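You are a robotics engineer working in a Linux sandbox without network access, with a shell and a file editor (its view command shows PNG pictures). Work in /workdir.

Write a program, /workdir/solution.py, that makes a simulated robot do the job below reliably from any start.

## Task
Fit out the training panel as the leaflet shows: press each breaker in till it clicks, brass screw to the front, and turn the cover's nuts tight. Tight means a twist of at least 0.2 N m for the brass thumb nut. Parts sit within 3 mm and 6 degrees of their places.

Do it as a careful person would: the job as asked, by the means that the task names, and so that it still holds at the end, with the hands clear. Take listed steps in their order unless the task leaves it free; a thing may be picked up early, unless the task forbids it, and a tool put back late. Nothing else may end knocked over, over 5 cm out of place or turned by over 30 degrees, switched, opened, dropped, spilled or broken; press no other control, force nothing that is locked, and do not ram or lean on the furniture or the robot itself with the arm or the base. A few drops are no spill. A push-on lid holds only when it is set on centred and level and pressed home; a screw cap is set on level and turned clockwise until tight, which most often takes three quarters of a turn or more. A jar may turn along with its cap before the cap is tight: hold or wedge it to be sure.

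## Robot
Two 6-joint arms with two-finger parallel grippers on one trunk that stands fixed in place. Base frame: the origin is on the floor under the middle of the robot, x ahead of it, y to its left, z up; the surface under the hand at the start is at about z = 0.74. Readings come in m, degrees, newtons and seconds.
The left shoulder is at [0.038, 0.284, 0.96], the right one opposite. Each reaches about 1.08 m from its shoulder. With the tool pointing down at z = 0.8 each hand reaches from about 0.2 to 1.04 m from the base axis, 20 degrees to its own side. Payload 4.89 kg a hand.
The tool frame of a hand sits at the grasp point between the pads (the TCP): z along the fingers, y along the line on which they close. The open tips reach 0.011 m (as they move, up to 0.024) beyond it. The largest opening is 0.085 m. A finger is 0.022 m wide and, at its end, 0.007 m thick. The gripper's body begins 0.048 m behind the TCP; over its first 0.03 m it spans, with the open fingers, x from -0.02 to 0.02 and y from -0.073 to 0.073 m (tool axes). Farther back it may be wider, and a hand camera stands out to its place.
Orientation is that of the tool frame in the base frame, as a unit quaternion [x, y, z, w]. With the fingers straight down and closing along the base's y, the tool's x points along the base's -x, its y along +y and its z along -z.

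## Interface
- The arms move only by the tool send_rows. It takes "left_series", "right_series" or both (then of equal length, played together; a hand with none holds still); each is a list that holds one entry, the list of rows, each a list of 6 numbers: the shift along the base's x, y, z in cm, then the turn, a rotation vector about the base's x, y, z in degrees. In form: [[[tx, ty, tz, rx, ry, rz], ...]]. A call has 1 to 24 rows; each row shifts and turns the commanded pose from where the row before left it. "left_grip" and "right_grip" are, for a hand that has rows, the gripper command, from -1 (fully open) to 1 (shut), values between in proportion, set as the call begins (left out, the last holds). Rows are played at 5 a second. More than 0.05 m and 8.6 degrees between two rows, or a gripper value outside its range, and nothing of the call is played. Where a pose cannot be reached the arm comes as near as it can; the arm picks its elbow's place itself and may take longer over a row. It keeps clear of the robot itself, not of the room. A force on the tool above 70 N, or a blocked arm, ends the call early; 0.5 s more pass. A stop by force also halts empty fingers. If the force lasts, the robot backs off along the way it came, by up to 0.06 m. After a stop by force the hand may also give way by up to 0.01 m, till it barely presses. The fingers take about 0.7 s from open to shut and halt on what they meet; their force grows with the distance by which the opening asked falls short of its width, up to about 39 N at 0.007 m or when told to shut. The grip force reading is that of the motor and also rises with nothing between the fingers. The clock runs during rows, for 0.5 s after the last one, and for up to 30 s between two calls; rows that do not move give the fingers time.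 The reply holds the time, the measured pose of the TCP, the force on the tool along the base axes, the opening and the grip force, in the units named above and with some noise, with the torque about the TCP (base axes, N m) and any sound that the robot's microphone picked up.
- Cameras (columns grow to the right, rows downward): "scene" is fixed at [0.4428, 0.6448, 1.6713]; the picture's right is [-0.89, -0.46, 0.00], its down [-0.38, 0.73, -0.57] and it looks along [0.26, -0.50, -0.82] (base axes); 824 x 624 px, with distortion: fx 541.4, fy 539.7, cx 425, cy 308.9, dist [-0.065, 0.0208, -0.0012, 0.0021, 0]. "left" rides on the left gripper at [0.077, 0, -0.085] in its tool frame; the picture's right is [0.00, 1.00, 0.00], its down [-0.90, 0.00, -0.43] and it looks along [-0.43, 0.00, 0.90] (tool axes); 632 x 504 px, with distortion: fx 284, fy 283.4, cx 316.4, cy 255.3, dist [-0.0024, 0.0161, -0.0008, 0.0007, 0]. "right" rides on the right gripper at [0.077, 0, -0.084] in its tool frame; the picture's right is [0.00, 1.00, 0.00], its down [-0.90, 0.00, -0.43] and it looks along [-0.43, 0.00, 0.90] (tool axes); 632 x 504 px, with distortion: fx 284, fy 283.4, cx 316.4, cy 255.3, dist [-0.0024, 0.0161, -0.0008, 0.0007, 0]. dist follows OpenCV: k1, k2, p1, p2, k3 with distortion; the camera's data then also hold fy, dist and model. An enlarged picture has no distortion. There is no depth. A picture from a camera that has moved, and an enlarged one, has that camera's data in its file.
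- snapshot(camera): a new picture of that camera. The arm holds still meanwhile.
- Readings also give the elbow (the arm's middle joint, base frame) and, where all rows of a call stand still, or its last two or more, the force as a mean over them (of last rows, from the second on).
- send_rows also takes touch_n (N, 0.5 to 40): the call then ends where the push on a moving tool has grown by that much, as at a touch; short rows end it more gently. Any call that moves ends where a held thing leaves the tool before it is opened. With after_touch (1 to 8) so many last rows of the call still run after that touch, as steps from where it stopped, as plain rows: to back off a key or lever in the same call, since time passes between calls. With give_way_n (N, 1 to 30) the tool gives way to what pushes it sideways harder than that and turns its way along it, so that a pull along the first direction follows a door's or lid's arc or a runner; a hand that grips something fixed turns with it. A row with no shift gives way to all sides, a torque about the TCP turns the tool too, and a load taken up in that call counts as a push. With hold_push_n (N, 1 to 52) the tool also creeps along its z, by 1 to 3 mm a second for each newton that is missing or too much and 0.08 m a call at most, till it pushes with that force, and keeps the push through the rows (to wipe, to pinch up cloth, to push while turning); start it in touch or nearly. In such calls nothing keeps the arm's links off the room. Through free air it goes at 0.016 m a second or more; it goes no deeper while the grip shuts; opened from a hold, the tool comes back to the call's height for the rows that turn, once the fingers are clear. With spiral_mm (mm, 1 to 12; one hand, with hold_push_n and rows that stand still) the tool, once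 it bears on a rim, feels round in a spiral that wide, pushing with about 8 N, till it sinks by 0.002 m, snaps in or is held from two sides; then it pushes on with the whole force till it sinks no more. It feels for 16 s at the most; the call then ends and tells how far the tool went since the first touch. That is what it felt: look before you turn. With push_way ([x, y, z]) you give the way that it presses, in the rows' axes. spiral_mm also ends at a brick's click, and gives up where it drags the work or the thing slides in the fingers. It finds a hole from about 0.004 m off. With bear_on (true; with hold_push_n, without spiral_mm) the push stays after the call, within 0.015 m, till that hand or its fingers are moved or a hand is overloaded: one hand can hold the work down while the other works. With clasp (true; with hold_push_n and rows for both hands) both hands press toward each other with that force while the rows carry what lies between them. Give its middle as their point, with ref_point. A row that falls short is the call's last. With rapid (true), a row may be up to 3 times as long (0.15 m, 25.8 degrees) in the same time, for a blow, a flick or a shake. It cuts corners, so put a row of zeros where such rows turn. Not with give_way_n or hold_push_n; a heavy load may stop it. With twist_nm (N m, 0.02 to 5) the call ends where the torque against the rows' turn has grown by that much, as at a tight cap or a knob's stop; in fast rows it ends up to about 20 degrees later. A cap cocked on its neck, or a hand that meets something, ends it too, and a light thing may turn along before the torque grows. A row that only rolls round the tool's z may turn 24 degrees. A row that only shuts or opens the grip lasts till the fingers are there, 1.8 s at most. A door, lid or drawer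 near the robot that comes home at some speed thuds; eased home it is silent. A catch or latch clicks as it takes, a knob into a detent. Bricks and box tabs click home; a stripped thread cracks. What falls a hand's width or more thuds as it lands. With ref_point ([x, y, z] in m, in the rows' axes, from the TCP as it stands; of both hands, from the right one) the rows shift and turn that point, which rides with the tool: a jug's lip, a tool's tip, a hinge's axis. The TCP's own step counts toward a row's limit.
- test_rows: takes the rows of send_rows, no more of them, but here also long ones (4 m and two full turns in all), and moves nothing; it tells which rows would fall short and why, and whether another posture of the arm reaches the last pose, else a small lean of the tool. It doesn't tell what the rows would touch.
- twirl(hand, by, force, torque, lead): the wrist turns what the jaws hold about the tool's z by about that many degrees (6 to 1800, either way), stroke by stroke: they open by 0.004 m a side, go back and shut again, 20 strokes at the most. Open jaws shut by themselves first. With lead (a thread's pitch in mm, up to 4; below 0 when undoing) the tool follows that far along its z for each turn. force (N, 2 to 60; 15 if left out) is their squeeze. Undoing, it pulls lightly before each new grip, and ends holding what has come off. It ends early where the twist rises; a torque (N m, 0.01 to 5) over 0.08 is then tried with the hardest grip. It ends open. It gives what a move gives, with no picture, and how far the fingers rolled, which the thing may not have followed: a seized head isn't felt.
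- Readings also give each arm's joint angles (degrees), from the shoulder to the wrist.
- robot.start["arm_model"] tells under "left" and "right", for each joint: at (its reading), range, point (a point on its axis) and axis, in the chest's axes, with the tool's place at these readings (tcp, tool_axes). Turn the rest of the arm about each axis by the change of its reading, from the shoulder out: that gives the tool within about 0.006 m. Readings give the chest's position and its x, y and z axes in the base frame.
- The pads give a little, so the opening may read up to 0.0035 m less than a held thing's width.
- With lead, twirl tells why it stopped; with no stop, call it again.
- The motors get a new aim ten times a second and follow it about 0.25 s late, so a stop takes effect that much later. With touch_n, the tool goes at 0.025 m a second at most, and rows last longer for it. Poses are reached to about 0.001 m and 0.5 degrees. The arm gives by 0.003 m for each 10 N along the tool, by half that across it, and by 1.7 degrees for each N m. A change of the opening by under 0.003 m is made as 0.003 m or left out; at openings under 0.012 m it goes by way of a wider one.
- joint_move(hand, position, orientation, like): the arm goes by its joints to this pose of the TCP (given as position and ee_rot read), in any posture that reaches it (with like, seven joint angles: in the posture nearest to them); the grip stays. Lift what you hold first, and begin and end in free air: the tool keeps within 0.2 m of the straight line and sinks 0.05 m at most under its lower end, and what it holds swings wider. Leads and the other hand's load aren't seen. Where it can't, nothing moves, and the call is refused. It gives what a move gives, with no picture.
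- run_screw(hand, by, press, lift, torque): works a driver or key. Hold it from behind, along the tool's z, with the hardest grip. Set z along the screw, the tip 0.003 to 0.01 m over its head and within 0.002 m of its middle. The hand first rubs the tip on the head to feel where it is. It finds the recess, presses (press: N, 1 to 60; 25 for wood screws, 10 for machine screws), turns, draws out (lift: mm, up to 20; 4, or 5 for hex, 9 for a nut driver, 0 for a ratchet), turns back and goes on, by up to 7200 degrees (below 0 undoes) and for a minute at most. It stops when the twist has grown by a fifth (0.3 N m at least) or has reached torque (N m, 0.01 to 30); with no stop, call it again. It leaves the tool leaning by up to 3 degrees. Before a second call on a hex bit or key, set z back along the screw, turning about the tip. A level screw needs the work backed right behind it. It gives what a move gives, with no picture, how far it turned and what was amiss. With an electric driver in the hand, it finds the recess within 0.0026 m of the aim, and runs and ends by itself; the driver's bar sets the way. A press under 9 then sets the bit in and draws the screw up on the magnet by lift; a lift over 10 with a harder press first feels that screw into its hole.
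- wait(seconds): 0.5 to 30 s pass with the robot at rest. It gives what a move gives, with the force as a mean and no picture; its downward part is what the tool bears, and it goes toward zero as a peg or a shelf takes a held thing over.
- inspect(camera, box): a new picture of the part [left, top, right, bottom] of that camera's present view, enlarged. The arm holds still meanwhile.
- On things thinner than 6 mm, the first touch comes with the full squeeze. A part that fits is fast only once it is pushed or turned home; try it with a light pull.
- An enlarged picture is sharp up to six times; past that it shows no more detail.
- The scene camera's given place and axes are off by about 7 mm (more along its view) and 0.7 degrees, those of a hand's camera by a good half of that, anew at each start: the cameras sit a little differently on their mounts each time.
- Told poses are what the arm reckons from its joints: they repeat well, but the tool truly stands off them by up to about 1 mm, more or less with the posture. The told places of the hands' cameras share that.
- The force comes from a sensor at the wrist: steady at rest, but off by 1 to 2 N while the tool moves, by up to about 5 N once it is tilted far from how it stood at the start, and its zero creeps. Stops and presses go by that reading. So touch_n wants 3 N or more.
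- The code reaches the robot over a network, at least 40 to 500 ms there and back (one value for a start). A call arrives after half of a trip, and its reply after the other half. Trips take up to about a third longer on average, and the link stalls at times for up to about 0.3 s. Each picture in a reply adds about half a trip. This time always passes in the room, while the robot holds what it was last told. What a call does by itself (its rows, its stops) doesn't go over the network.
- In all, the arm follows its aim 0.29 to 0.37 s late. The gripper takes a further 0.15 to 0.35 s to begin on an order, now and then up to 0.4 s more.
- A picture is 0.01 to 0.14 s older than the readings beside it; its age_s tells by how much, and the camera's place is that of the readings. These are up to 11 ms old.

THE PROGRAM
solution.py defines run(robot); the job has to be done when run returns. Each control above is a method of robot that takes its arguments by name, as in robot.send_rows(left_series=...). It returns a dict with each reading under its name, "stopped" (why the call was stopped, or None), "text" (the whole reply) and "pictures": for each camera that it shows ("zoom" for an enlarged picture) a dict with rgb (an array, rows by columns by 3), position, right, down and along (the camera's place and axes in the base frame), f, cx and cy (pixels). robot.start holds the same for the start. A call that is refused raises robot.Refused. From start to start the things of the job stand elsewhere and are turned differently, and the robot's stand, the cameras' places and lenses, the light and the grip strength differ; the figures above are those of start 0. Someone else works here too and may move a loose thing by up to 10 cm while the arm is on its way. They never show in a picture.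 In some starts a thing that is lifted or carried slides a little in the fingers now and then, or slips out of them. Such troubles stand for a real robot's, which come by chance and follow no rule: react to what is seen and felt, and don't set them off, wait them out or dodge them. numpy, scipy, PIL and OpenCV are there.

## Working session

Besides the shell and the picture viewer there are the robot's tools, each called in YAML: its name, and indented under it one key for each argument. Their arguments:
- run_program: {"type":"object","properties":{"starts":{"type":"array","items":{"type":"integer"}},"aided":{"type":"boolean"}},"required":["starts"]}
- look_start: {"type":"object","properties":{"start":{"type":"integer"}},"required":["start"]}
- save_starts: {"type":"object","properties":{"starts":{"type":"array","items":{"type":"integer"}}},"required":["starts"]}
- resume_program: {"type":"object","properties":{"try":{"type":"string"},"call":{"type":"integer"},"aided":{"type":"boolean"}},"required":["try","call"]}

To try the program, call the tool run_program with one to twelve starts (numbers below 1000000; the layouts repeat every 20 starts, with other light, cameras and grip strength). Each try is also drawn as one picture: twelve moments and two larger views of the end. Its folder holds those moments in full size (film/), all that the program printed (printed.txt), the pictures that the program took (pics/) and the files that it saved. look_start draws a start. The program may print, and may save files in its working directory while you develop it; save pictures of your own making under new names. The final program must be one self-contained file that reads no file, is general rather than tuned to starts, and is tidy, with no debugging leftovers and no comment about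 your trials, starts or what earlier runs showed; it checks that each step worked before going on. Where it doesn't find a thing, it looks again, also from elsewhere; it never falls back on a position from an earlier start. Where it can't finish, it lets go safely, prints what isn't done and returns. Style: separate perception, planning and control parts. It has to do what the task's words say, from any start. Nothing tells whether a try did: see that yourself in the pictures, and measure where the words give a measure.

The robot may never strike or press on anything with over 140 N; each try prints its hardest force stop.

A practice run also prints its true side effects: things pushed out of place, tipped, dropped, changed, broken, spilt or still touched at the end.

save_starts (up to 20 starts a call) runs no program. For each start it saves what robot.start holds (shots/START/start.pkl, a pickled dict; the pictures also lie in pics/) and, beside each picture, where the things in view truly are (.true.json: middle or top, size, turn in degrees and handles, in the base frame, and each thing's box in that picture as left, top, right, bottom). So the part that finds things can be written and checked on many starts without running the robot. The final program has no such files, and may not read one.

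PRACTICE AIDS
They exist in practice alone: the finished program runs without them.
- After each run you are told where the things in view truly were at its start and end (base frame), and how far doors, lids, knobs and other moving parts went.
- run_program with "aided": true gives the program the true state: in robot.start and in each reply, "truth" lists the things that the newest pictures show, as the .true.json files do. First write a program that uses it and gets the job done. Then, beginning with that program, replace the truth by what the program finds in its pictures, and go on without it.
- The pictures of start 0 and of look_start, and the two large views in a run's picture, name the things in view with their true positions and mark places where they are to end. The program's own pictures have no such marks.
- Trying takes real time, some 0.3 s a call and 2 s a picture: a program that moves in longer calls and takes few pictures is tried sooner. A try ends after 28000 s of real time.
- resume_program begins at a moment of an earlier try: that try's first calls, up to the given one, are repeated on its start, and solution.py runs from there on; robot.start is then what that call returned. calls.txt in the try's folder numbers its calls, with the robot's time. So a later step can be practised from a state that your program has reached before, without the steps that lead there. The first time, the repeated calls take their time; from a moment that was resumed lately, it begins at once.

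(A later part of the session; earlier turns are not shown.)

run_program:
  starts: [40,42,43,44,47,48,51,52]

```text
start 40: the program ran to its end; ended at 1258 s after 397 calls; force stops 0; side effects: none; picture: runs/013_start40/film.png
truly, at the start (base frame, m): training panel middle [0.78, 0.126, 0.776], turned 38.0 degrees; neutral bar middle [0.75, 0.382, 0.762], turned 0.0 degrees; ground bar middle [0.75, 0.338, 0.762], turned 0.0 degrees; panel cover middle [0.825, 0.494, 0.774], turned 0.0 degrees; main breaker middle [0.848, -0.149, 0.783], turned -89.0 degrees; twenty amp breaker middle [0.729, -0.188, 0.783], turned -89.0 degrees; fifteen amp breaker middle [0.851, -0.283, 0.783], turned -89.0 degrees; ground fault breaker middle [0.834, -0.355, 0.761], turned -134.0 degrees; fifteen amp breaker middle [0.85, -0.227, 0.783], turned -89.0 degrees; twenty amp breaker middle [0.731, -0.292, 0.783], turned -89.0 degrees; twenty amp breaker middle [0.749, -0.135, 0.761], turned -81.0 degrees; ground fault breaker middle [0.73, -0.24, 0.783], turned -89.0 degrees; fifteen amp breaker middle [0.733, -0.344, 0.783], turned -89.0 degrees; brass thumb nut middle [0.864, 0.345, 0.759], turned 11.0 degrees; brass thumb nut middle [0.93, 0.36, 0.759], turned -90.0 degrees; breaker board middle [0.792, -0.238, 0.744], turned -89.0 degrees
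truly, at the end (base frame, m): training panel middle [0.78, 0.126, 0.776], turned 38.0 degrees; neutral bar middle [0.677, 0.123, 0.761], turned 38.0 degrees; ground bar middle [0.882, 0.128, 0.761], turned 38.0 degrees; panel cover middle [0.78, 0.125, 0.812], turned 38.0 degrees; main breaker middle [0.681, 0.048, 0.784], turned 38.0 degrees; twenty amp breaker middle [0.824, 0.16, 0.784], turned 38.0 degrees; fifteen amp breaker middle [0.802, 0.143, 0.784], turned 39.0 degrees; ground fault breaker middle [0.867, 0.195, 0.784], turned 38.0 degrees; fifteen amp breaker middle [0.889, 0.212, 0.784], turned 38.0 degrees; twenty amp breaker middle [0.714, 0.074, 0.784], turned 38.0 degrees; twenty amp breaker middle [0.846, 0.178, 0.784], turned 38.0 degrees; ground fault breaker middle [0.758, 0.108, 0.784], turned 38.0 degrees; fifteen amp breaker middle [0.736, 0.091, 0.784], turned 38.0 degrees; brass thumb nut middle [0.741, 0.174, 0.809], turned 28.0 degrees; brass thumb nut middle [0.818, 0.077, 0.809], turned -166.0 degrees
The panel is fitted out.

start 42: the program ran to its end; ended at 1088 s after 338 calls; force stops 0; side effects: none; picture: runs/013_start42/film.png
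truly, at the start (base frame, m): training panel middle [0.618, 0.06, 0.776], turned -91.0 degrees; neutral bar middle [0.6, 0.332, 0.762], turned 0.0 degrees; ground bar middle [0.6, 0.288, 0.762], turned 0.0 degrees; panel cover middle [0.675, 0.444, 0.774], turned 0.0 degrees; main breaker middle [0.707, -0.19, 0.783], turned -90.0 degrees; twenty amp breaker middle [0.587, -0.227, 0.783], turned -90.0 degrees; fifteen amp breaker middle [0.708, -0.324, 0.783], turned -90.0 degrees; ground fault breaker middle [0.708, -0.38, 0.783], turned -90.0 degrees; fifteen amp breaker middle [0.707, -0.268, 0.783], turned -90.0 degrees; twenty amp breaker middle [0.588, -0.331, 0.783], turned -90.0 degrees; twenty amp breaker middle [0.587, -0.175, 0.783], turned -90.0 degrees; ground fault breaker middle [0.587, -0.279, 0.783], turned -90.0 degrees; fifteen amp breaker middle [0.604, -0.39, 0.761], turned 179.0 degrees; brass thumb nut middle [0.693, 0.295, 0.759], turned 123.0 degrees; brass thumb nut middle [0.78, 0.31, 0.759], turned -90.0 degrees; breaker board middle [0.649, -0.279, 0.744], turned -90.0 degrees
truly, at the end (base frame, m): training panel middle [0.618, 0.06, 0.776], turned -91.0 degrees; neutral bar middle [0.681, 0.141, 0.761], turned -91.0 degrees; ground bar middle [0.555, -0.02, 0.761], turned -91.0 degrees; panel cover middle [0.619, 0.06, 0.812], turned -91.0 degrees; main breaker middle [0.62, 0.186, 0.784], turned -91.0 degrees; twenty amp breaker middle [0.619, 0.144, 0.784], turned -91.0 degrees; fifteen amp breaker middle [0.617, 0.032, 0.784], turned -91.0 degrees; ground fault breaker middle [0.616, -0.052, 0.784], turned -91.0 degrees; fifteen amp breaker middle [0.619, 0.116, 0.784], turned -91.0 degrees; twenty amp breaker middle [0.616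, -0.024, 0.784], turned -91.0 degrees; twenty amp breaker middle [0.617, 0.004, 0.784], turned -91.0 degrees; ground fault breaker middle [0.618, 0.088, 0.784], turned -91.0 degrees; fifteen amp breaker middle [0.616, -0.08, 0.784], turned -91.0 degrees; brass thumb nut middle [0.556, 0.061, 0.809], turned 110.0 degrees; brass thumb nut middle [0.68, 0.059, 0.809], turned -119.0 degrees; cover board middle [0.675, 0.396, 0.749], turned -90.0 degrees
The panel is fitted out.

start 43: the program ran to its end; ended at 1013 s after 361 calls; force stops 0; side effects: none; picture: runs/013_start43/film.png
truly, at the start (base frame, m): training panel middle [0.625, 0.07, 0.776], turned -90.0 degrees; neutral bar middle [0.598, 0.328, 0.762], turned 2.0 degrees; ground bar middle [0.56, 0.265, 0.762], turned 7.0 degrees; panel cover middle [0.668, 0.443, 0.774], turned 2.0 degrees; main breaker middle [0.691, -0.199, 0.775], turned 152.0 degrees; twenty amp breaker middle [0.57, -0.263, 0.783], turned -79.0 degrees; fifteen amp breaker middle [0.706, -0.336, 0.783], turned -79.0 degrees; ground fault breaker middle [0.707, -0.397, 0.761], turned 152.0 degrees; fifteen amp breaker middle [0.695, -0.281, 0.783], turned -79.0 degrees; twenty amp breaker middle [0.589, -0.365, 0.783], turned -79.0 degrees; twenty amp breaker middle [0.56, -0.211, 0.783], turned -79.0 degrees; ground fault breaker middle [0.579, -0.314, 0.783], turned -79.0 degrees; fifteen amp breaker middle [0.599, -0.416, 0.783], turned -79.0 degrees; brass thumb nut middle [0.708, 0.311, 0.759], turned -88.0 degrees; brass thumb nut middle [0.768, 0.309, 0.759], turned -28.0 degrees; breaker board middle [0.64, -0.302, 0.744], turned -79.0 degrees
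truly, at the end (base frame, m): training panel middle [0.625, 0.07, 0.776], turned -90.0 degrees; neutral bar middle [0.687, 0.152, 0.761], turned -90.0 degrees; ground bar middle [0.563, -0.012, 0.761], turned -90.0 degrees; panel cover middle [0.668, 0.443, 0.774], turned 2.0 degrees; main breaker middle [0.625, 0.196, 0.784], turned -90.0 degrees; twenty amp breaker middle [0.57, -0.263, 0.783], turned -79.0 degrees; fifteen amp breaker middle [0.709, -0.336, 0.783], turned -78.0 degrees; ground fault breaker middle [0.707, -0.397, 0.761], turned 172.0 degrees; fifteen amp breaker middle [0.626, 0.017, 0.784], turned 180.0 degrees; twenty amp breaker middle [0.589, -0.365, 0.783], turned -79.0 degrees; twenty amp breaker middle [0.625, 0.154, 0.784], turned -91.0 degrees; ground fault breaker middle [0.625, 0.098, 0.784], turned -90.0 degrees; brass thumb nut middle [0.708, 0.311, 0.759], turned -88.0 degrees; brass thumb nut middle [0.768, 0.309, 0.759], turned -28.0 degrees; cover board middle [0.67, 0.395, 0.749], turned -88.0 degrees; breaker board middle [0.64, -0.302, 0.744], turned -79.0 degrees
Looking again: the blue breaker slipped from the grip.
Looking again: the right hand met something on its way.
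Looking again: the right hand met something on its way.
Looking again: the right hand met something on its way.
Looking again: the right hand met something on its way.
Not done: blue breaker, red breaker, red breaker, yellow breaker, blue breaker, cover, thumb nut, thumb nut

start 44: the program ran to its end; ended at 1221 s after 411 calls; force stops 0; side effects: none; picture: runs/013_start44/film.png
truly, at the start (base frame, m): training panel middle [0.67, -0.008, 0.776], turned -8.0 degrees; neutral bar middle [0.534, 0.234, 0.753], turned -64.0 degrees; ground bar middle [0.651, 0.202, 0.758], turned 161.0 degrees; panel cover middle [0.725, 0.394, 0.774], turned 0.0 degrees; main breaker middle [0.752, -0.25, 0.783], turned -93.0 degrees; twenty amp breaker middle [0.63, -0.279, 0.783], turned -93.0 degrees; fifteen amp breaker middle [0.744, -0.384, 0.783], turned -93.0 degrees; ground fault breaker middle [0.741, -0.439, 0.783], turned -93.0 degrees; fifteen amp breaker middle [0.747, -0.328, 0.783], turned -93.0 degrees; twenty amp breaker middle [0.624, -0.382, 0.783], turned -93.0 degrees; twenty amp breaker middle [0.633, -0.227, 0.783], turned -93.0 degrees; ground fault breaker middle [0.627, -0.331, 0.783], turned -93.0 degrees; fifteen amp breaker middle [0.621, -0.434, 0.783], turned -93.0 degrees; brass thumb nut middle [0.76, 0.26, 0.759], turned -90.0 degrees; brass thumb nut middle [0.83, 0.26, 0.759], turned -90.0 degrees; breaker board middle [0.689, -0.334, 0.744], turned -93.0 degrees
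truly, at the end (base frame, m): training panel middle [0.67, -0.008, 0.776], turned -8.0 degrees; neutral bar middle [0.597, 0.065, 0.761], turned -8.0 degrees; ground bar middle [0.742, -0.08, 0.761], turned 172.0 degrees; panel cover middle [0.67, -0.008, 0.812], turned -8.0 degrees; main breaker middle [0.545, 0.009, 0.784], turned -9.0 degrees; twenty amp breaker middle [0.753, -0.02, 0.784], turned -8.0 degrees; fifteen amp breaker middle [0.697, -0.012, 0.784], turned -8.0 degrees; ground fault breaker middle [0.642, -0.004, 0.784], turned -8.0 degrees; fifteen amp breaker middle [0.808, -0.027, 0.784], turned -8.0 degrees; twenty amp breaker middle [0.586, 0.004, 0.784], turned -8.0 degrees; twenty amp breaker middle [0.725, -0.016, 0.784], turned -8.0 degrees; ground fault breaker middle [0.78, -0.024, 0.784], turned -8.0 degrees; fifteen amp breaker middle [0.614, 0.0, 0.784], turned -8.0 degrees; brass thumb nut middle [0.678, 0.053, 0.809], turned -137.0 degrees; brass thumb nut middle [0.661, -0.069, 0.809], turned -124.0 degrees
Looking again: the red breaker slipped from the grip.
Looking again: the red breaker slipped from the grip.
The panel is fitted out.

start 47: the program ran to its end; ended at 965 s after 319 calls; force stops 0; side effects: none; picture: runs/013_start47/film.png
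truly, at the start (base frame, m): training panel middle [0.641, -0.018, 0.776], turned 3.0 degrees; neutral bar middle [0.644, 0.222, 0.762], turned 6.0 degrees; ground bar middle [0.618, 0.158, 0.762], turned 4.0 degrees; panel cover middle [0.707, 0.341, 0.774], turned 6.0 degrees; main breaker middle [0.76, -0.272, 0.783], turned -96.0 degrees; twenty amp breaker middle [0.637, -0.295, 0.783], turned -96.0 degrees; fifteen amp breaker middle [0.745, -0.405, 0.783], turned -96.0 degrees; ground fault breaker middle [0.739, -0.461, 0.783], turned -96.0 degrees; fifteen amp breaker middle [0.752, -0.35, 0.783], turned -96.0 degrees; twenty amp breaker middle [0.625, -0.398, 0.783], turned -96.0 degrees; twenty amp breaker middle [0.643, -0.243, 0.783], turned -96.0 degrees; ground fault breaker middle [0.631, -0.346, 0.783], turned -96.0 degrees; fifteen amp breaker middle [0.619, -0.45, 0.783], turned -96.0 degrees; brass thumb nut middle [0.756, 0.211, 0.759], turned -84.0 degrees; brass thumb nut middle [0.825, 0.218, 0.759], turned -84.0 degrees; cover board middle [0.712, 0.293, 0.749], turned -84.0 degrees
truly, at the end (base frame, m): training panel middle [0.641, -0.018, 0.776], turned 3.0 degrees; neutral bar middle [0.555, 0.039, 0.761], turned 3.0 degrees; ground bar middle [0.727, -0.074, 0.761], turned 4.0 degrees; panel cover middle [0.707, 0.341, 0.774], turned 6.0 degrees; main breaker middle [0.515, -0.025, 0.784], turned 3.0 degrees; twenty amp breaker middle [0.637, -0.295, 0.783], turned -96.0 degrees; fifteen amp breaker middle [0.745, -0.405, 0.783], turned -96.0 degrees; ground fault breaker middle [0.738, -0.464, 0.783], turned -98.0 degrees; fifteen amp breaker middle [0.752, -0.35, 0.783], turned -96.0 degrees; twenty amp breaker middle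 [0.557, -0.023, 0.784], turned 3.0 degrees; twenty amp breaker middle [0.643, -0.243, 0.783], turned -96.0 degrees; ground fault breaker middle [0.631, -0.346, 0.783], turned -96.0 degrees; fifteen amp breaker middle [0.585, -0.021, 0.784], turned 3.0 degrees; brass thumb nut middle [0.756, 0.211, 0.759], turned -84.0 degrees; brass thumb nut middle [0.825, 0.218, 0.759], turned -84.0 degrees; folded blue t-shirt middle [0.504, 0.756, 0.769], turned -89.0 degrees
Looking again: the main breaker slipped from the grip.
Looking again: the main breaker slipped from the grip.
Looking again: the fingers did not close on the main breaker.
Looking again: the fingers did not close on the main breaker.
Looking again: the yellow breaker slipped from the grip.
Not done: yellow breaker, blue breaker, red breaker, red breaker, yellow breaker, blue breaker, cover, thumb nut, thumb nut

start 48: the program ran to its end; ended at 1017 s after 317 calls; force stops 0; side effects: none; picture: runs/013_start48/film.png
truly, at the start (base frame, m): training panel middle [0.7, 0.062, 0.776], turned -95.0 degrees; neutral bar middle [0.65, 0.332, 0.762], turned 0.0 degrees; ground bar middle [0.522, 0.257, 0.753], turned 96.0 degrees; panel cover middle [0.725, 0.444, 0.774], turned 0.0 degrees; main breaker middle [0.753, -0.168, 0.783], turned -90.0 degrees; twenty amp breaker middle [0.633, -0.204, 0.783], turned -90.0 degrees; fifteen amp breaker middle [0.753, -0.302, 0.783], turned -90.0 degrees; ground fault breaker middle [0.753, -0.358, 0.783], turned -90.0 degrees; fifteen amp breaker middle [0.753, -0.246, 0.783], turned -90.0 degrees; twenty amp breaker middle [0.633, -0.308, 0.783], turned -90.0 degrees; twenty amp breaker middle [0.633, -0.152, 0.783], turned -90.0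 degrees; ground fault breaker middle [0.633, -0.256, 0.783], turned -90.0 degrees; fifteen amp breaker middle [0.633, -0.36, 0.783], turned -90.0 degrees; brass thumb nut middle [0.748, 0.308, 0.759], turned -99.0 degrees; brass thumb nut middle [0.83, 0.31, 0.759], turned -90.0 degrees; breaker board middle [0.695, -0.256, 0.744], turned -90.0 degrees
truly, at the end (base frame, m): training panel middle [0.7, 0.062, 0.776], turned -95.0 degrees; neutral bar middle [0.768, 0.139, 0.761], turned -95.0 degrees; ground bar middle [0.632, -0.014, 0.761], turned 86.0 degrees; panel cover middle [0.7, 0.063, 0.812], turned -95.0 degrees; main breaker middle [0.71, 0.188, 0.784], turned -94.0 degrees; twenty amp breaker middle [0.696, 0.007, 0.784], turned -94.0 degrees; fifteen amp breaker middle [0.698, 0.034, 0.784], turned -95.0 degrees; ground fault breaker middle [0.691, -0.049, 0.784], turned -94.0 degrees; fifteen amp breaker middle [0.704, 0.118, 0.784], turned -95.0 degrees; twenty amp breaker middle [0.693, -0.021, 0.784], turned -94.0 degrees; twenty amp breaker middle [0.707, 0.146, 0.784], turned -95.0 degrees; ground fault breaker middle [0.702, 0.09, 0.784], turned -94.0 degrees; fifteen amp breaker middle [0.689, -0.077, 0.784], turned -95.0 degrees; brass thumb nut middle [0.638, 0.067, 0.809], turned -145.0 degrees; brass thumb nut middle [0.762, 0.058, 0.809], turned -125.0 degrees
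The panel is fitted out.

start 51: the program ran to its end; ended at 1075 s after 335 calls; force stops 0; side effects: none; picture: runs/013_start51/film.png
truly, at the start (base frame, m): training panel middle [0.768, 0.028, 0.776], turned -88.0 degrees; neutral bar middle [0.7, 0.282, 0.762], turned 0.0 degrees; ground bar middle [0.7, 0.238, 0.762], turned 0.0 degrees; panel cover middle [0.775, 0.394, 0.774], turned 0.0 degrees; main breaker middle [0.8, -0.254, 0.783], turned -91.0 degrees; twenty amp breaker middle [0.679, -0.288, 0.783], turned -91.0 degrees; fifteen amp breaker middle [0.798, -0.388, 0.783], turned -91.0 degrees; ground fault breaker middle [0.797, -0.444, 0.783], turned -91.0 degrees; fifteen amp breaker middle [0.799, -0.332, 0.783], turned -91.0 degrees; twenty amp breaker middle [0.678, -0.392, 0.783], turned -91.0 degrees; twenty amp breaker middle [0.68, -0.236, 0.783], turned -91.0 degrees; ground fault breaker middle [0.678, -0.34, 0.783], turned -91.0 degrees; fifteen amp breaker middle [0.677, -0.444, 0.783], turned -91.0 degrees; brass thumb nut middle [0.797, 0.244, 0.759], turned 85.0 degrees; brass thumb nut middle [0.874, 0.24, 0.759], turned 179.0 degrees; breaker board middle [0.74, -0.341, 0.744], turned -91.0 degrees
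truly, at the end (base frame, m): training panel middle [0.768, 0.028, 0.776], turned -88.0 degrees; neutral bar middle [0.828, 0.111, 0.761], turned -88.0 degrees; ground bar middle [0.709, -0.056, 0.761], turned -88.0 degrees; panel cover middle [0.768, 0.028, 0.812], turned -88.0 degrees; main breaker middle [0.764, 0.154, 0.784], turned -88.0 degrees; twenty amp breaker middle [0.77, -0.028, 0.784], turned -88.0 degrees; fifteen amp breaker middle [0.769, 0.0, 0.784], turned -88.0 degrees; ground fault breaker middle [0.772, -0.084, 0.784], turned -88.0 degrees; fifteen amp breaker middle [0.766, 0.084, 0.784], turned -88.0 degrees; twenty amp breaker middle [0.771, -0.056, 0.784], turned -88.0 degrees; twenty amp breaker middle [0.766, 0.112, 0.784], turned -88.0 degrees; ground fault breaker middle [0.767, 0.056, 0.784], turned -88.0 degrees; fifteen amp breaker middle [0.772, -0.112, 0.784], turned -88.0 degrees; brass thumb nut middle [0.706, 0.026, 0.809], turned -35.0 degrees; brass thumb nut middle [0.83, 0.03, 0.809], turned 140.0 degrees
The panel is fitted out.

start 52: the program ran to its end; ended at 907 s after 342 calls; force stops 0; side effects: none; picture: runs/013_start52/film.png
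truly, at the start (base frame, m): training panel middle [0.613, 0.06, 0.776], turned 84.0 degrees; neutral bar middle [0.584, 0.331, 0.762], turned -179.0 degrees; ground bar middle [0.596, 0.282, 0.762], turned 6.0 degrees; panel cover middle [0.655, 0.444, 0.774], turned 6.0 degrees; main breaker middle [0.703, -0.168, 0.783], turned -90.0 degrees; twenty amp breaker middle [0.583, -0.204, 0.783], turned -90.0 degrees; fifteen amp breaker middle [0.703, -0.302, 0.783], turned -90.0 degrees; ground fault breaker middle [0.703, -0.358, 0.783], turned -90.0 degrees; fifteen amp breaker middle [0.703, -0.246, 0.783], turned -90.0 degrees; twenty amp breaker middle [0.583, -0.308, 0.783], turned -90.0 degrees; twenty amp breaker middle [0.583, -0.152, 0.783], turned -90.0 degrees; ground fault breaker middle [0.594, -0.251, 0.783], turned 81.0 degrees; fifteen amp breaker middle [0.583, -0.36, 0.783], turned -90.0 degrees; brass thumb nut middle [0.703, 0.314, 0.759], turned -84.0 degrees; brass thumb nut middle [0.773, 0.321, 0.759], turned -84.0 degrees; breaker board middle [0.645, -0.256, 0.744], turned -90.0 degrees
truly, at the end (base frame, m): training panel middle [0.613, 0.06, 0.776], turned 84.0 degrees; neutral bar middle [0.543, -0.014, 0.761], turned 84.0 degrees; ground bar middle [0.684, 0.135, 0.761], turned 84.0 degrees; panel cover middle [0.655, 0.444, 0.774], turned 6.0 degrees; main breaker middle [0.599, -0.065, 0.784], turned 84.0 degrees; twenty amp breaker middle [0.583, -0.204, 0.783], turned -90.0 degrees; fifteen amp breaker middle [0.614, 0.073, 0.781], turned 84.0 degrees; ground fault breaker middle [0.703, -0.358, 0.783], turned -90.0 degrees; fifteen amp breaker middle [0.607, 0.005, 0.784], turned 84.0 degrees; twenty amp breaker middle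 [0.604, -0.023, 0.784], turned 84.0 degrees; twenty amp breaker middle [0.583, -0.152, 0.783], turned -90.0 degrees; ground fault breaker middle [0.61, 0.032, 0.784], turned 84.0 degrees; fifteen amp breaker middle [0.583, -0.36, 0.783], turned -90.0 degrees; brass thumb nut middle [0.703, 0.314, 0.759], turned -84.0 degrees; brass thumb nut middle [0.773, 0.321, 0.759], turned -84.0 degrees; cover board middle [0.66, 0.396, 0.749], turned -84.0 degrees
Looking again: the ground bar slipped from the grip.
Looking again: the blue breaker slipped from the grip.
Looking again: the blue breaker slipped from the grip.
Looking again: the right hand met something on its way.
Looking again: the right hand met something on its way.
Not done: blue breaker, red breaker, red breaker, yellow breaker, blue breaker, cover, thumb nut, thumb nut
```

```bash
cd /workdir; for s in 43; do echo == $s; grep -n "MISHAP\|MOVE\|FILLED" runs/013_start$s/log.txt | cut -c1-220; done; awk '/MISHAP/{c++} {print}' runs/013_start43/log.txt | grep -n "" | sed -n '/MISHAP/{=;q}'
```

```text
== 43
62:  48  132.3 MOVE ('left', 'neutral bar', array([597.7, 328. , 761.5]), 'tilt', 0, 'grip', 10, 'lean', 0, 'seat', array([-82.,  62.,   8.]))
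90:  67  205.6 FILLED neutral bar
91:  67  205.6 MOVE ('left', 'ground bar', array([560.2, 264.7, 761. ]), 'tilt', 0, 'grip', 10, 'lean', 0, 'seat', array([ 82., -62.,   8.]))
155:  86  257.3 FILLED ground bar
156:  86  257.3 MOVE ('left', 'main breaker', array([ 690.7, -199.3,  774.7]), 'tilt', 90, 'grip', 42, 'lean', 30, 'relay', array([460. ,  20. , 740.3]))
175: 101  296.3 MOVE ('left', 'main breaker', array([460.1,  20. , 772.9]), 'tilt', 0, 'grip', 42, 'lean', 0, 'seat', array([-126. ,    0. ,    9.5]))
201: 119  339.5 FILLED main breaker
202: 119  339.5 MOVE ('left', 'red breaker', array([ 559.7, -211.6,  783.7]), 'tilt', 0, 'grip', 42, 'lean', 0, 'seat', array([-84. ,   0. ,   9.5]))
231: 138  383.2 FILLED red breaker
232: 138  383.2 MOVE ('right', 'blue breaker', array([ 697.4, -283.4,  782. ]), 'tilt', 0, 'grip', 42, 'lean', 0, 'seat', array([-56. ,   0. ,   9.5]))
238: 141  391.8 MOVE ('right', 'blue breaker', array([ 695.2, -281.5,  780.8]), 'tilt', 0, 'grip', 42, 'lean', 0, 'seat', array([-56. ,   0. ,   9.5]))
250: 151  417.3 MISHAP ('the blue breaker slipped from the grip',)
280: 174  459.9 MOVE ('right', 'blue breaker', array([ 599.7, -416.4,  781.9]), 'tilt', 0, 'grip', 42, 'lean', 0, 'seat', array([-56. ,   0. ,   9.5]))
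309: 193  537.5 FILLED blue breaker
310: 193  537.5 MOVE ('right', 'yellow breaker', array([ 579.3, -312.2,  781.6]), 'tilt', 6, 'grip', 42, 'lean', 6, 'seat', array([-28. ,   0. ,   9.5]))
316: 195  542.1 MOVE ('right', 'yellow breaker', array([ 579.5, -314.1,  780.7]), 'tilt', 0, 'grip', 42, 'lean', 0, 'seat', array([-28. ,   0. ,   9.5]))
384: 216  600.8 FILLED yellow breaker
385: 216  600.8 MOVE ('right', 'blue breaker', array([ 705.8, -335.7,  784.5]), 'tilt', 0, 'grip', 42, 'lean', 0, 'seat', array([28. ,  0. ,  9.5]))
402: 228  631.3 MISHAP ('the right hand met something on its way',)
437: 256  692.1 MOVE ('right', 'blue breaker', array([ 707. , -336.5,  782.7]), 'tilt', 0, 'grip', 42, 'lean', 0, 'seat', array([28. ,  0. ,  9.5]))
455: 269  752.5 MISHAP ('the right hand met something on its way',)
490: 297  810.6 MOVE ('right', 'blue breaker', array([ 706.9, -335.7,  781.8]), 'tilt', 0, 'grip', 42, 'lean', 0, 'seat', array([28. ,  0. ,  9.5]))
507: 309  866.1 MISHAP ('the right hand met something on its way',)
544: 339  929.1 MOVE ('right', 'blue breaker', array([ 708.5, -336.4,  783. ]), 'tilt', 0, 'grip', 42, 'lean', 0, 'seat', array([28. ,  0. ,  9.5]))
562: 352  989.5 MISHAP ('the right hand met something on its way',)
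250
```

```bash
cd /workdir && for s in 44 47 52; do echo == $s; grep -B4 "MISHAP" runs/013_start$s/log.txt | cut -c1-250; done
```

```text
== 44
 184  400.2     r send_ 12 {'touch_n': 7} at [  -1.2 -274.5   97.2] F [-0.3 -0.4  0. ] w 57.2   
 185  401.3     r send_ 2 {} at [  -1.9 -273.2   98.4] F [ 0.  -0.7  0. ] w 57.2   
 186  403.2     r send_ 6 {'touch_n': 7} at [  -2.2 -274.6   77.6] F [-0.5 -0.1  0.3] w 57.2   
 187  405.3     r send_ 1 {'right_grip': 1.0} at [  -2.2 -274.6   77.7] F [-0.4  0.   0.6] w 42.0   
 188  406.8 MISHAP ('the red breaker slipped from the grip',)
--
 235  526.5     r send_ 11 {'touch_n': 7} at [  -2.5 -273.3   97.9] F [ 0.1 -0.3  0.5] w 56.8   
 236  528.4     r send_ 6 {'touch_n': 7} at [  -2.6 -273.4   78.1] F [-0.3 -0.5  0.4] w 56.8   
 237  530.5     r send_ 1 {'right_grip': 1.0} at [  -2.6 -273.4   78.3] F [ 0.  -0.4  0.6] w 42.0   
 238  532.8     r send_ 8 {} at [  -2.7 -273.5  170.7] F [-0.4 -0.4 -1.3] w 42.0   
 239  535.1 MISHAP ('the red breaker slipped from the grip',)
== 47
  90  238.7     r send_ 2 {} at [ 103.8 -261.9   96.8] F [-0.3 -0.2  1.2] w 57.1   
  91  240.6     r send_ 5 {'touch_n': 7} at [ 104.  -261.4   77.7] F [0.1 0.1 0.4] w 57.1   
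  92  243.0     r send_ 1 {'right_grip': 1.0} at [ 104.  -261.5   77.9] F [0.2 0.1 0.6] w 42.2   
  93  245.6     r send_ 8 {} at [ 104.2 -261.4  169.5] F [ 0.5 -0.5 -2.6] w 42.2   
  94  249.5 MISHAP ('the main breaker slipped from the grip',)
--
 147  394.9   view 45
 147  394.9   held main breaker support 0.87 share 0.80 moved [ 0.  0. -0.] [-0.4  0.  -0.2]
 147  394.9   locate panel merit 0.76 share 0.32 moved [-0.2 -0.5 -0.3] [ 0. -0. -0.]
 148  398.2     l send_ 2 {} at [-125.2    0.5  101.9] F [-0.8  0.  -2.8] w 42.2   
 149  400.2 MISHAP ('the main breaker slipped from the grip',)
--
 180  494.6     l send_ 4 {} at [-127.4   -5.6  175.3] F [-1.  -0.2 -0.9] w 68.0   
 181  498.0     l send_ 12 {'touch_n': 7} at [-126.    -8.3  124.4] F [-0.8 -0.1  0. ] w 68.0   
 182  499.9     l send_ 5 {'touch_n': 7} at [-125.7  -10.2  105. ] F [-1.  -0.6 -0.9] w 68.0   
 183  502.1     l send_ 1 {'left_grip': 1.0} at [-125.7  -10.3  105.1] F [-0.9 -0.1 -0.9] w 0.0   
 183  502.1 MISHAP ('the fingers did not close on the main breaker',)
--
 216  607.2     r send_ 12 {'touch_n': 7} at [-27.8  -1.3 121.8] F [ 1.6 -0.1  1.7] w 68.3   
 217  608.6     r send_ 2 {} at [-27.6  -2.5 121.9] F [ 1.7 -0.6  0.9] w 68.3   
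 218  610.8     r send_ 6 {'touch_n': 7} at [-32.6  -5.3 103.6] F [ 1.5 -0.8  1.2] w 68.3   
 219  613.0     r send_ 1 {'right_grip': 1.0} at [-32.5  -5.3 103.6] F [ 1.  -0.8  1.2] w 0.0   
 219  613.0 MISHAP ('the fingers did not close on the main breaker',)
--
 314  951.5     r send_ 3 {} at [  72.7 -449.6  147.7] F [ 0.4 -0.7  0.8] w 57.1   
 315  954.8     r send_ 12 {'touch_n': 7} at [  72.  -449.    97.3] F [ 0.6 -0.2  0.9] w 57.1   
 316  956.8     r send_ 5 {'touch_n': 7} at [  71.1 -449.3   76.3] F [ 0.7 -0.3  0.6] w 57.1   
 317  959.0     r send_ 1 {'right_grip': 1.0} at [  71.1 -449.3   76.5] F [ 0.5 -0.5  1. ] w 42.2   
 318  960.6 MISHAP ('the yellow breaker slipped from the grip',)
== 52
  70  193.3     l send_ 3 {} at [217.6  40.6 119.6] F [0.4 0.4 0.9] w 25.2   
  71  196.6     l send_ 12 {'touch_n': 7} at [217.6  40.4  68.4] F [0.6 0.5 0.7] w 25.2   
  72  198.5     l send_ 5 {'touch_n': 7} at [218.3  41.1  49. ] F [-0.1  0.4  0.4] w 25.2   
  73  200.2     l send_ 1 {'left_grip': 1.0} at [218.3  41.1  49.2] F [0.1 0.5 0.5] w 10.0   
  74  202.1 MISHAP ('the ground bar slipped from the grip',)
--
 165  432.7     r send_ 3 {} at [-420.9  -16.3  147.2] F [-0.6  0.2 -0.1] w 57.2   
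 166  436.0     r send_ 12 {'touch_n': 7} at [-421.1  -16.4   96.9] F [-0.3  0.3  0. ] w 57.2   
 167  437.9     r send_ 5 {'touch_n': 7} at [-421.1  -16.2   76.9] F [-0.4  1.2  0. ] w 57.2   
 168  440.3     r send_ 1 {'right_grip': 1.0} at [-421.1  -16.1   77.1] F [ 0.   0.4 -0.5] w 42.0   
 169  442.0 MISHAP ('the blue breaker slipped from the grip',)
--
 239  622.5     r send_ 6 {'touch_n': 7} at [-350.9 -129.2   77.8] F [0.  1.  0.3] w 57.2   
 240  624.9     r send_ 1 {'right_grip': 1.0} at [-350.8 -129.3   78. ] F [-0.2  0.8  0.4] w 42.0   
 241  627.4     r send_ 8 {} at [-350.7 -128.8  170.4] F [-0.3  0.8 -1.8] w 42.0   
 242  633.2     r send_ 24 {} at [ -3.1 -11.2 173.7] F [-0.9  0.4 -1.5] w 42.0   
 243  634.7 MISHAP ('the blue breaker slipped from the grip',)
--
 280  738.6   locate panel merit 0.65 share 0.46 moved [0.3 0.4 0.2] [-0.   0.   0.1]
 281  741.9     r send_ 2 {} at [ 28.1  -0.  174.3] F [-0.7  0.5 -1.9] w 42.0   
 282  745.5     r send_ 16 {'touch_n': 7} at [ 29.4  -0.7 120.8] F [-0.4  2.4 -0.2] w 42.0  stopped in row 14 (right hand): the force on the tool changed by as much as was asked; the commanded pose now lies on the row's line, as far along as  
 283  746.9     r send_ 5 {'touch_n': 7} at [ 29.3  -0.2 120.8] F [-0.2  3.6  0.6] w 42.0  stopped in row 3 (right hand): the force on the tool changed by as much as was asked; the commanded pose now lies on the row's line, as far along as t 
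 283  746.9 MISHAP ('the right hand met something on its way',)
--
 329  872.3   locate panel merit 0.56 share 0.41 moved [-0.1 -0.2 -0.1] [-0. -0. -0.]
 330  875.4     r send_ 2 {} at [ 29.   -0.7 173.5] F [-1.4  0.4 -1.2] w 42.0   
 331  878.9     r send_ 16 {'touch_n': 7} at [ 29.2   0.7 121.8] F [ 0.5  3.6 -0.4] w 42.0  stopped in row 14 (right hand): the force on the tool changed by as much as was asked; the commanded pose now lies on the row's line, as far along as  
 332  880.3     r send_ 5 {'touch_n': 7} at [ 28.7   0.8 122.3] F [-0.7  3.2 -0.5] w 42.0  stopped in row 3 (right hand): the force on the tool changed by as much as was asked; the commanded pose now lies on the row's line, as far along as t 
 332  880.3 MISHAP ('the right hand met something on its way',)
```

```bash
cd /workdir && sed -n 238,282p runs/013_start43/log.txt | cut -c1-260; sed -n 385,440p runs/013_start43/log.txt | cut -c1-260
```

```text
 141  391.8 MOVE ('right', 'blue breaker', array([ 695.2, -281.5,  780.8]), 'tilt', 0, 'grip', 42, 'lean', 0, 'seat', array([-56. ,   0. ,   9.5]))
 142  398.9     r send_ 24 {'right_grip': -0.34} at [350.4  69.7 161.8] F [-0.2 -0.3 -0.6] w 57.3   
 143  400.2     r send_ 2 {'right_grip': -0.34} at [350.2  69.6 161.7] F [ 0.1  0.  -0.7] w 57.3   
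 144  400.2   view 41
 144  400.2   locate blue breaker merit 0.73 share 1.00 moved [0.2 0.7 0.9] [ 0.4 -0.4 -0.1]
 144  400.2   locate blue breaker merit 0.75 share 1.00 moved [0.2 0.6 1.1] [ 0.6 -0.7 -0.4]
 145  402.8     r send_ 3 {} at [351.   70.1 147.1] F [ 0.2 -0.2 -0.3] w 57.3   
 146  406.2     r send_ 12 {'touch_n': 7} at [350.8  70.2  96.8] F [ 0.   0.2 -0.5] w 57.3   
 147  407.6     r send_ 2 {} at [350.8  70.1  97. ] F [ 0.  -0.2 -0.4] w 57.3   
 148  409.8     r send_ 6 {'touch_n': 7} at [351.   69.8  76.5] F [-0.1  0.  -0.3] w 57.3   
 149  411.9     r send_ 1 {'right_grip': 1.0} at [351.   69.8  76.8] F [-0.1 -0.3 -0.1] w 42.2   
 150  414.5     r send_ 8 {} at [350.7  69.4 168.8] F [ 0.  -0.2 -1.8] w 42.2   
 151  417.3 MISHAP ('the blue breaker slipped from the grip',)
 151  417.3     r send_ 14 {} at [ 62.3  20.6 174.1] F [ 0.2 -0.3 -0.4] w 9.6  stopped in row 10 (right hand): the held thing left the tool; the commanded pose is now the measured one 
 152  419.1     r send_ 1 {'right_grip': -0.27} at [ 62.1  20.3 173.6] F [ 0.1 -0.4 -0.5] w 54.4   
 153  422.1     r send_ 10 {} at [ 61.8  20.3 258.9] F [ 0.   0.  -0.9] w 54.4   
 154  425.9     r send_ 14 {'right_grip': -1.0} at [ 380.4 -135.6  349.4] F [ 0.   0.4 -0.7] w 85.1   
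 155  425.9   view 42
 156  429.1     r send_ 8 {'right_grip': -1.0} at [380.3 114.1 348.6] F [-0.4 -0.1 -0.3] w 85.1   
 157  429.1   view 43
 158  432.3     r send_ 8 {'right_grip': -1.0} at [110.  114.9 350. ] F [ 0.3 -0.2 -0.3] w 85.1   
 159  432.3   view 44
 160  435.5     r send_ 8 {'right_grip': -1.0} at [ 110.3 -135.1  349.8] F [ 0.4  0.1 -0.2] w 85.1   
 161  435.5   view 45
 162  439.9     r send_ 14 {} at [ 589.3 -205.5  319.8] F [ 0.   0.2 -0.1] w 85.1   
 163  441.7     l send_ 4 {'left_grip': -1.0} at [-360.  -134.6  349.4] F [-0.4  0.2 -0.2] w 85.1   
 164  441.7   view 46
 165  445.1     l send_ 8 {'left_grip': -1.0} at [-359.2  115.4  350.4] F [-0.4  0.2 -0.3] w 85.1   
 166  445.1   view 47
 167  448.2     l send_ 8 {'left_grip': -1.0} at [-89.5 115.  349.7] F [-0.4  0.3 -0.4] w 85.1   
 168  448.2   view 48
 169  451.4     l send_ 8 {'left_grip': -1.0} at [ -91.1 -134.8  349.5] F [-0.2  0.2 -0.2] w 85.1   
 170  451.4   view 49
 171  455.8     l send_ 8 {'left_grip': -1.0} at [ 62.1  41.8 217.2] F [-0.5  0.7 -1.1] w 85.1   
 172  455.8   view 50
 173  459.9     l send_ 12 {'left_grip': -1.0} at [ 65.6  19.9 219.8] F [-0.9  0.  -1.9] w 85.1   
 174  459.9   view 51
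 174  459.9 detect cover 3.0s [(0.9, [668.0, 443.0, 774.0], -178, 0)]
 174  459.9 detect red breaker 6.8s [(0.73, [590.0, -365.0, 782.0], -79, 0), (0.71, [570.0, -263.0, 783.0], -79, 0)]
 174  459.9 detect yellow breaker 5.6s [(0.78, [580.0, -314.0, 782.0], -79, 0), (0.75, [707.0, -397.0, 761.0], 168, 90)]
 174  459.9 detect thumb nut 4.5s [(0.84, [768.0, 309.0, 760.0], 21, 0), (0.86, [709.0, 310.0, 759.0], 12, 0)]
 174  459.9 detect blue breaker 23.9s [(0.69, [600.0, -416.0, 782.0], -79, 0), (0.66, [706.0, -336.0, 785.0], -79, 0), (0.32, [627.0, -18.0, 797.0], 89, 93)]
 174  459.9 MOVE ('right', 'blue breaker', array([ 599.7, -416.4,  781.9]), 'tilt', 0, 'grip', 42, 'lean', 0, 'seat', array([-56. ,   0. ,   9.5]))
 175  494.6     l send_ 16 {} at [-450.4 -204.7  319.4] F [-0.2 -0.2 -0.3] w 85.1   
 176  498.2     r send_ 12 {'right_grip': -0.34} at [486.3 -26.  161.7] F [ 0.1 -0.2 -0.3] w 57.3   
 216  600.8 MOVE ('right', 'blue breaker', array([ 705.8, -335.7,  784.5]), 'tilt', 0, 'grip', 42, 'lean', 0, 'seat', array([28. ,  0. ,  9.5]))
 217  605.6     r send_ 13 {'right_grip': -0.34} at [406.6  81.5 165.8] F [ 0.4  0.1 -0.9] w 57.3   
 218  605.6   view 61
 218  605.6   locate blue breaker merit 0.74 share 1.00 moved [ 0.2 -0.5 -2.7] [ 0.3 -0.3 -0.3]
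 218  605.6   locate yellow breaker merit 0.88 share 0.98 moved [-0.2 -0.1 -0. ] [0.9 0.1 0. ]
 219  608.2     r send_ 3 {} at [405.2  81.1 146.6] F [ 0.3 -0.5 -0.6] w 57.3   
 220  611.5     r send_ 11 {'touch_n': 7} at [406.3  80.9  96.9] F [ 0.5  0.1 -0.7] w 57.3   
 221  613.5     r send_ 5 {'touch_n': 7} at [406.3  81.3  76.8] F [ 0.3 -0.2 -0.8] w 57.3   
 222  615.8     r send_ 1 {'right_grip': 1.0} at [405.9  80.8  77. ] F [ 0.3  0.1 -0.7] w 42.2   
 223  618.3     r send_ 8 {} at [406.4  80.5 168.9] F [-0.1 -0.1 -2.3] w 42.2   
 224  624.0     r send_ 23 {} at [ 28.3   0.1 174.5] F [ 0.  -0.1 -2. ] w 42.2   
 225  624.0   view 62
 225  624.0   held blue breaker support 0.88 share 0.83 moved [-0.4  0.1 -0.6] [ 0.2 -0.9 -0.1]
 225  624.0   locate panel merit 0.63 share 0.45 moved [-0.1  0.2 -0.1] [ 0.  -0.   0.1]
 226  627.0     r send_ 2 {} at [ 28.4   0.3 173.3] F [-0.1 -0.2 -1.9] w 42.2   
 227  629.7     r send_ 16 {'touch_n': 7} at [ 28.1   0.  144.3] F [ 0.3  1.2 -0.9] w 42.2  stopped in row 9 (right hand): the force on the tool changed by as much as was asked; the commanded pose now lies on the row's line, as far along as t 
 228  631.3     r send_ 10 {'touch_n': 7} at [ 26.8   0.4 144.1] F [-0.2  0.2 -0.4] w 42.2  stopped in row 3 (right hand): the force on the tool changed by as much as was asked; the commanded pose now lies on the row's line, as far along as t 
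 228  631.3 MISHAP ('the right hand met something on its way',)
 229  634.3     r send_ 10 {} at [ 28.    0.1 228.6] F [ 0.  -0.3 -2.1] w 42.2   
 230  637.6     r send_ 11 {} at [406.2  80.6 175.7] F [ 0.1  0.4 -2.3] w 42.2   
 231  637.6   view 63
 231  637.6   held blue breaker support 0.86 share 0.83 moved [ 0.1 -0.   0.1] [ 0.4 -0.1  0.1]
 232  640.9     r send_ 3 {} at [405.7  80.7 161.9] F [ 0.5  0.  -2.1] w 42.2   
 233  645.2     r send_ 16 {'touch_n': 7} at [406.1  81.1  88.7] F [ 0.2 -0.2 -1.8] w 42.2   
 234  647.6     r send_ 17 {'touch_n': 5} at [406.1  81.2  77.3] F [ 0.1  0.1 -0.2] w 42.2  stopped in row 8 (right hand): the force on the tool changed by as much as was asked; the commanded pose now lies on the row's line, as far along as t 
 235  649.2     r send_ 1 {'right_grip': -0.34} at [406.   81.2  77.3] F [-0.1 -0.4 -0.4] w 57.3   
 236  652.2     r send_ 10 {} at [404.9  81.4 162.1] F [ 0.5 -0.4 -1.2] w 57.3   
 237  656.2     r send_ 15 {'right_grip': -1.0} at [480.1 -55.2 369.5] F [ 0.4 -0.5 -1.3] w 85.1   
 238  656.2   view 64
 239  659.5     r send_ 8 {'right_grip': -1.0} at [479.9 194.1 368.3] F [ 0.4 -0.2 -1.1] w 85.1   
 240  659.5   view 65
 241  662.8     r send_ 8 {'right_grip': -1.0} at [210.4 195.4 370.9] F [ 0.  -0.3 -0.6] w 85.1   
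 242  662.8   view 66
 243  665.9     r send_ 8 {'right_grip': -1.0} at [210.  -54.9 369.3] F [ 0.5 -0.4 -1.4] w 85.1   
 244  665.9   view 67
 245  669.9     r send_ 12 {} at [ 590.9 -205.1  320. ] F [ 0.1  0.  -0.9] w 85.1   
 246  672.5     l send_ 8 {'left_grip': -1.0} at [-260.   -54.1  370.4] F [ 0.   0.4 -0.1] w 85.1   
 247  672.5   view 68
 248  676.0     l send_ 8 {'left_grip': -1.0} at [-259.9  195.9  369.5] F [-0.2 -0.1 -0.2] w 85.1   
 249  676.0   view 69
 250  679.9     l send_ 11 {'left_grip': -1.0} at [  9.7 -54.8 370.9] F [0.1 0.4 0. ] w 85.1   
 251  679.9   view 70
 252  684.9     l send_ 14 {} at [-448.7 -203.8  321. ] F [ 0.3 -0.3 -0.4] w 85.1   
 253  688.1     r send_ 11 {'right_grip': -1.0} at [406.6 102.3 217.5] F [-0.3 -0.3 -1.4] w 85.1   
 254  688.1   view 71
 255  692.1     r send_ 12 {'right_grip': -1.0} at [409.   80.5 220.5] F [ 0.5  0.  -1.6] w 85.1   
 256  692.1   view 72
 256  692.1 detect cover 2.2s [(0.9, [669.0, 443.0, 774.0], 2, 0)]
 256  692.1 detect red breaker 6.9s [(0.77, [589.0, -365.0, 783.0], -79, 0), (0.76, [570.0, -263.0, 783.0], -79, 0)]
 256  692.1 detect yellow breaker 4.8s [(0.84, [707.0, -397.0, 761.0], -52, 90)]
 256  692.1 detect thumb nut 5.2s [(0.88, [709.0, 310.0, 760.0], 4, 0), (0.87, [768.0, 309.0, 760.0], 0, 0)]
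 256  692.1 detect blue breaker 9.5s [(0.65, [707.0, -337.0, 783.0], -78, 0)]
 256  692.1 MOVE ('right', 'blue breaker', array([ 707. , -336.5,  782.7]), 'tilt', 0, 'grip', 42, 'lean', 0, 'seat', array([28. ,  0. ,  9.5]))
 257  727.0     r send_ 23 {'right_grip': -0.34} at [406.9  82.  163. ] F [ 0.2 -0.2 -0.9] w 57.3   
 258  727.0   view 73
 258  727.0   locate blue breaker merit 0.84 share 1.00 moved [-0.  -0.2 -1. ] [-0.5 -0.5  0.1]
```

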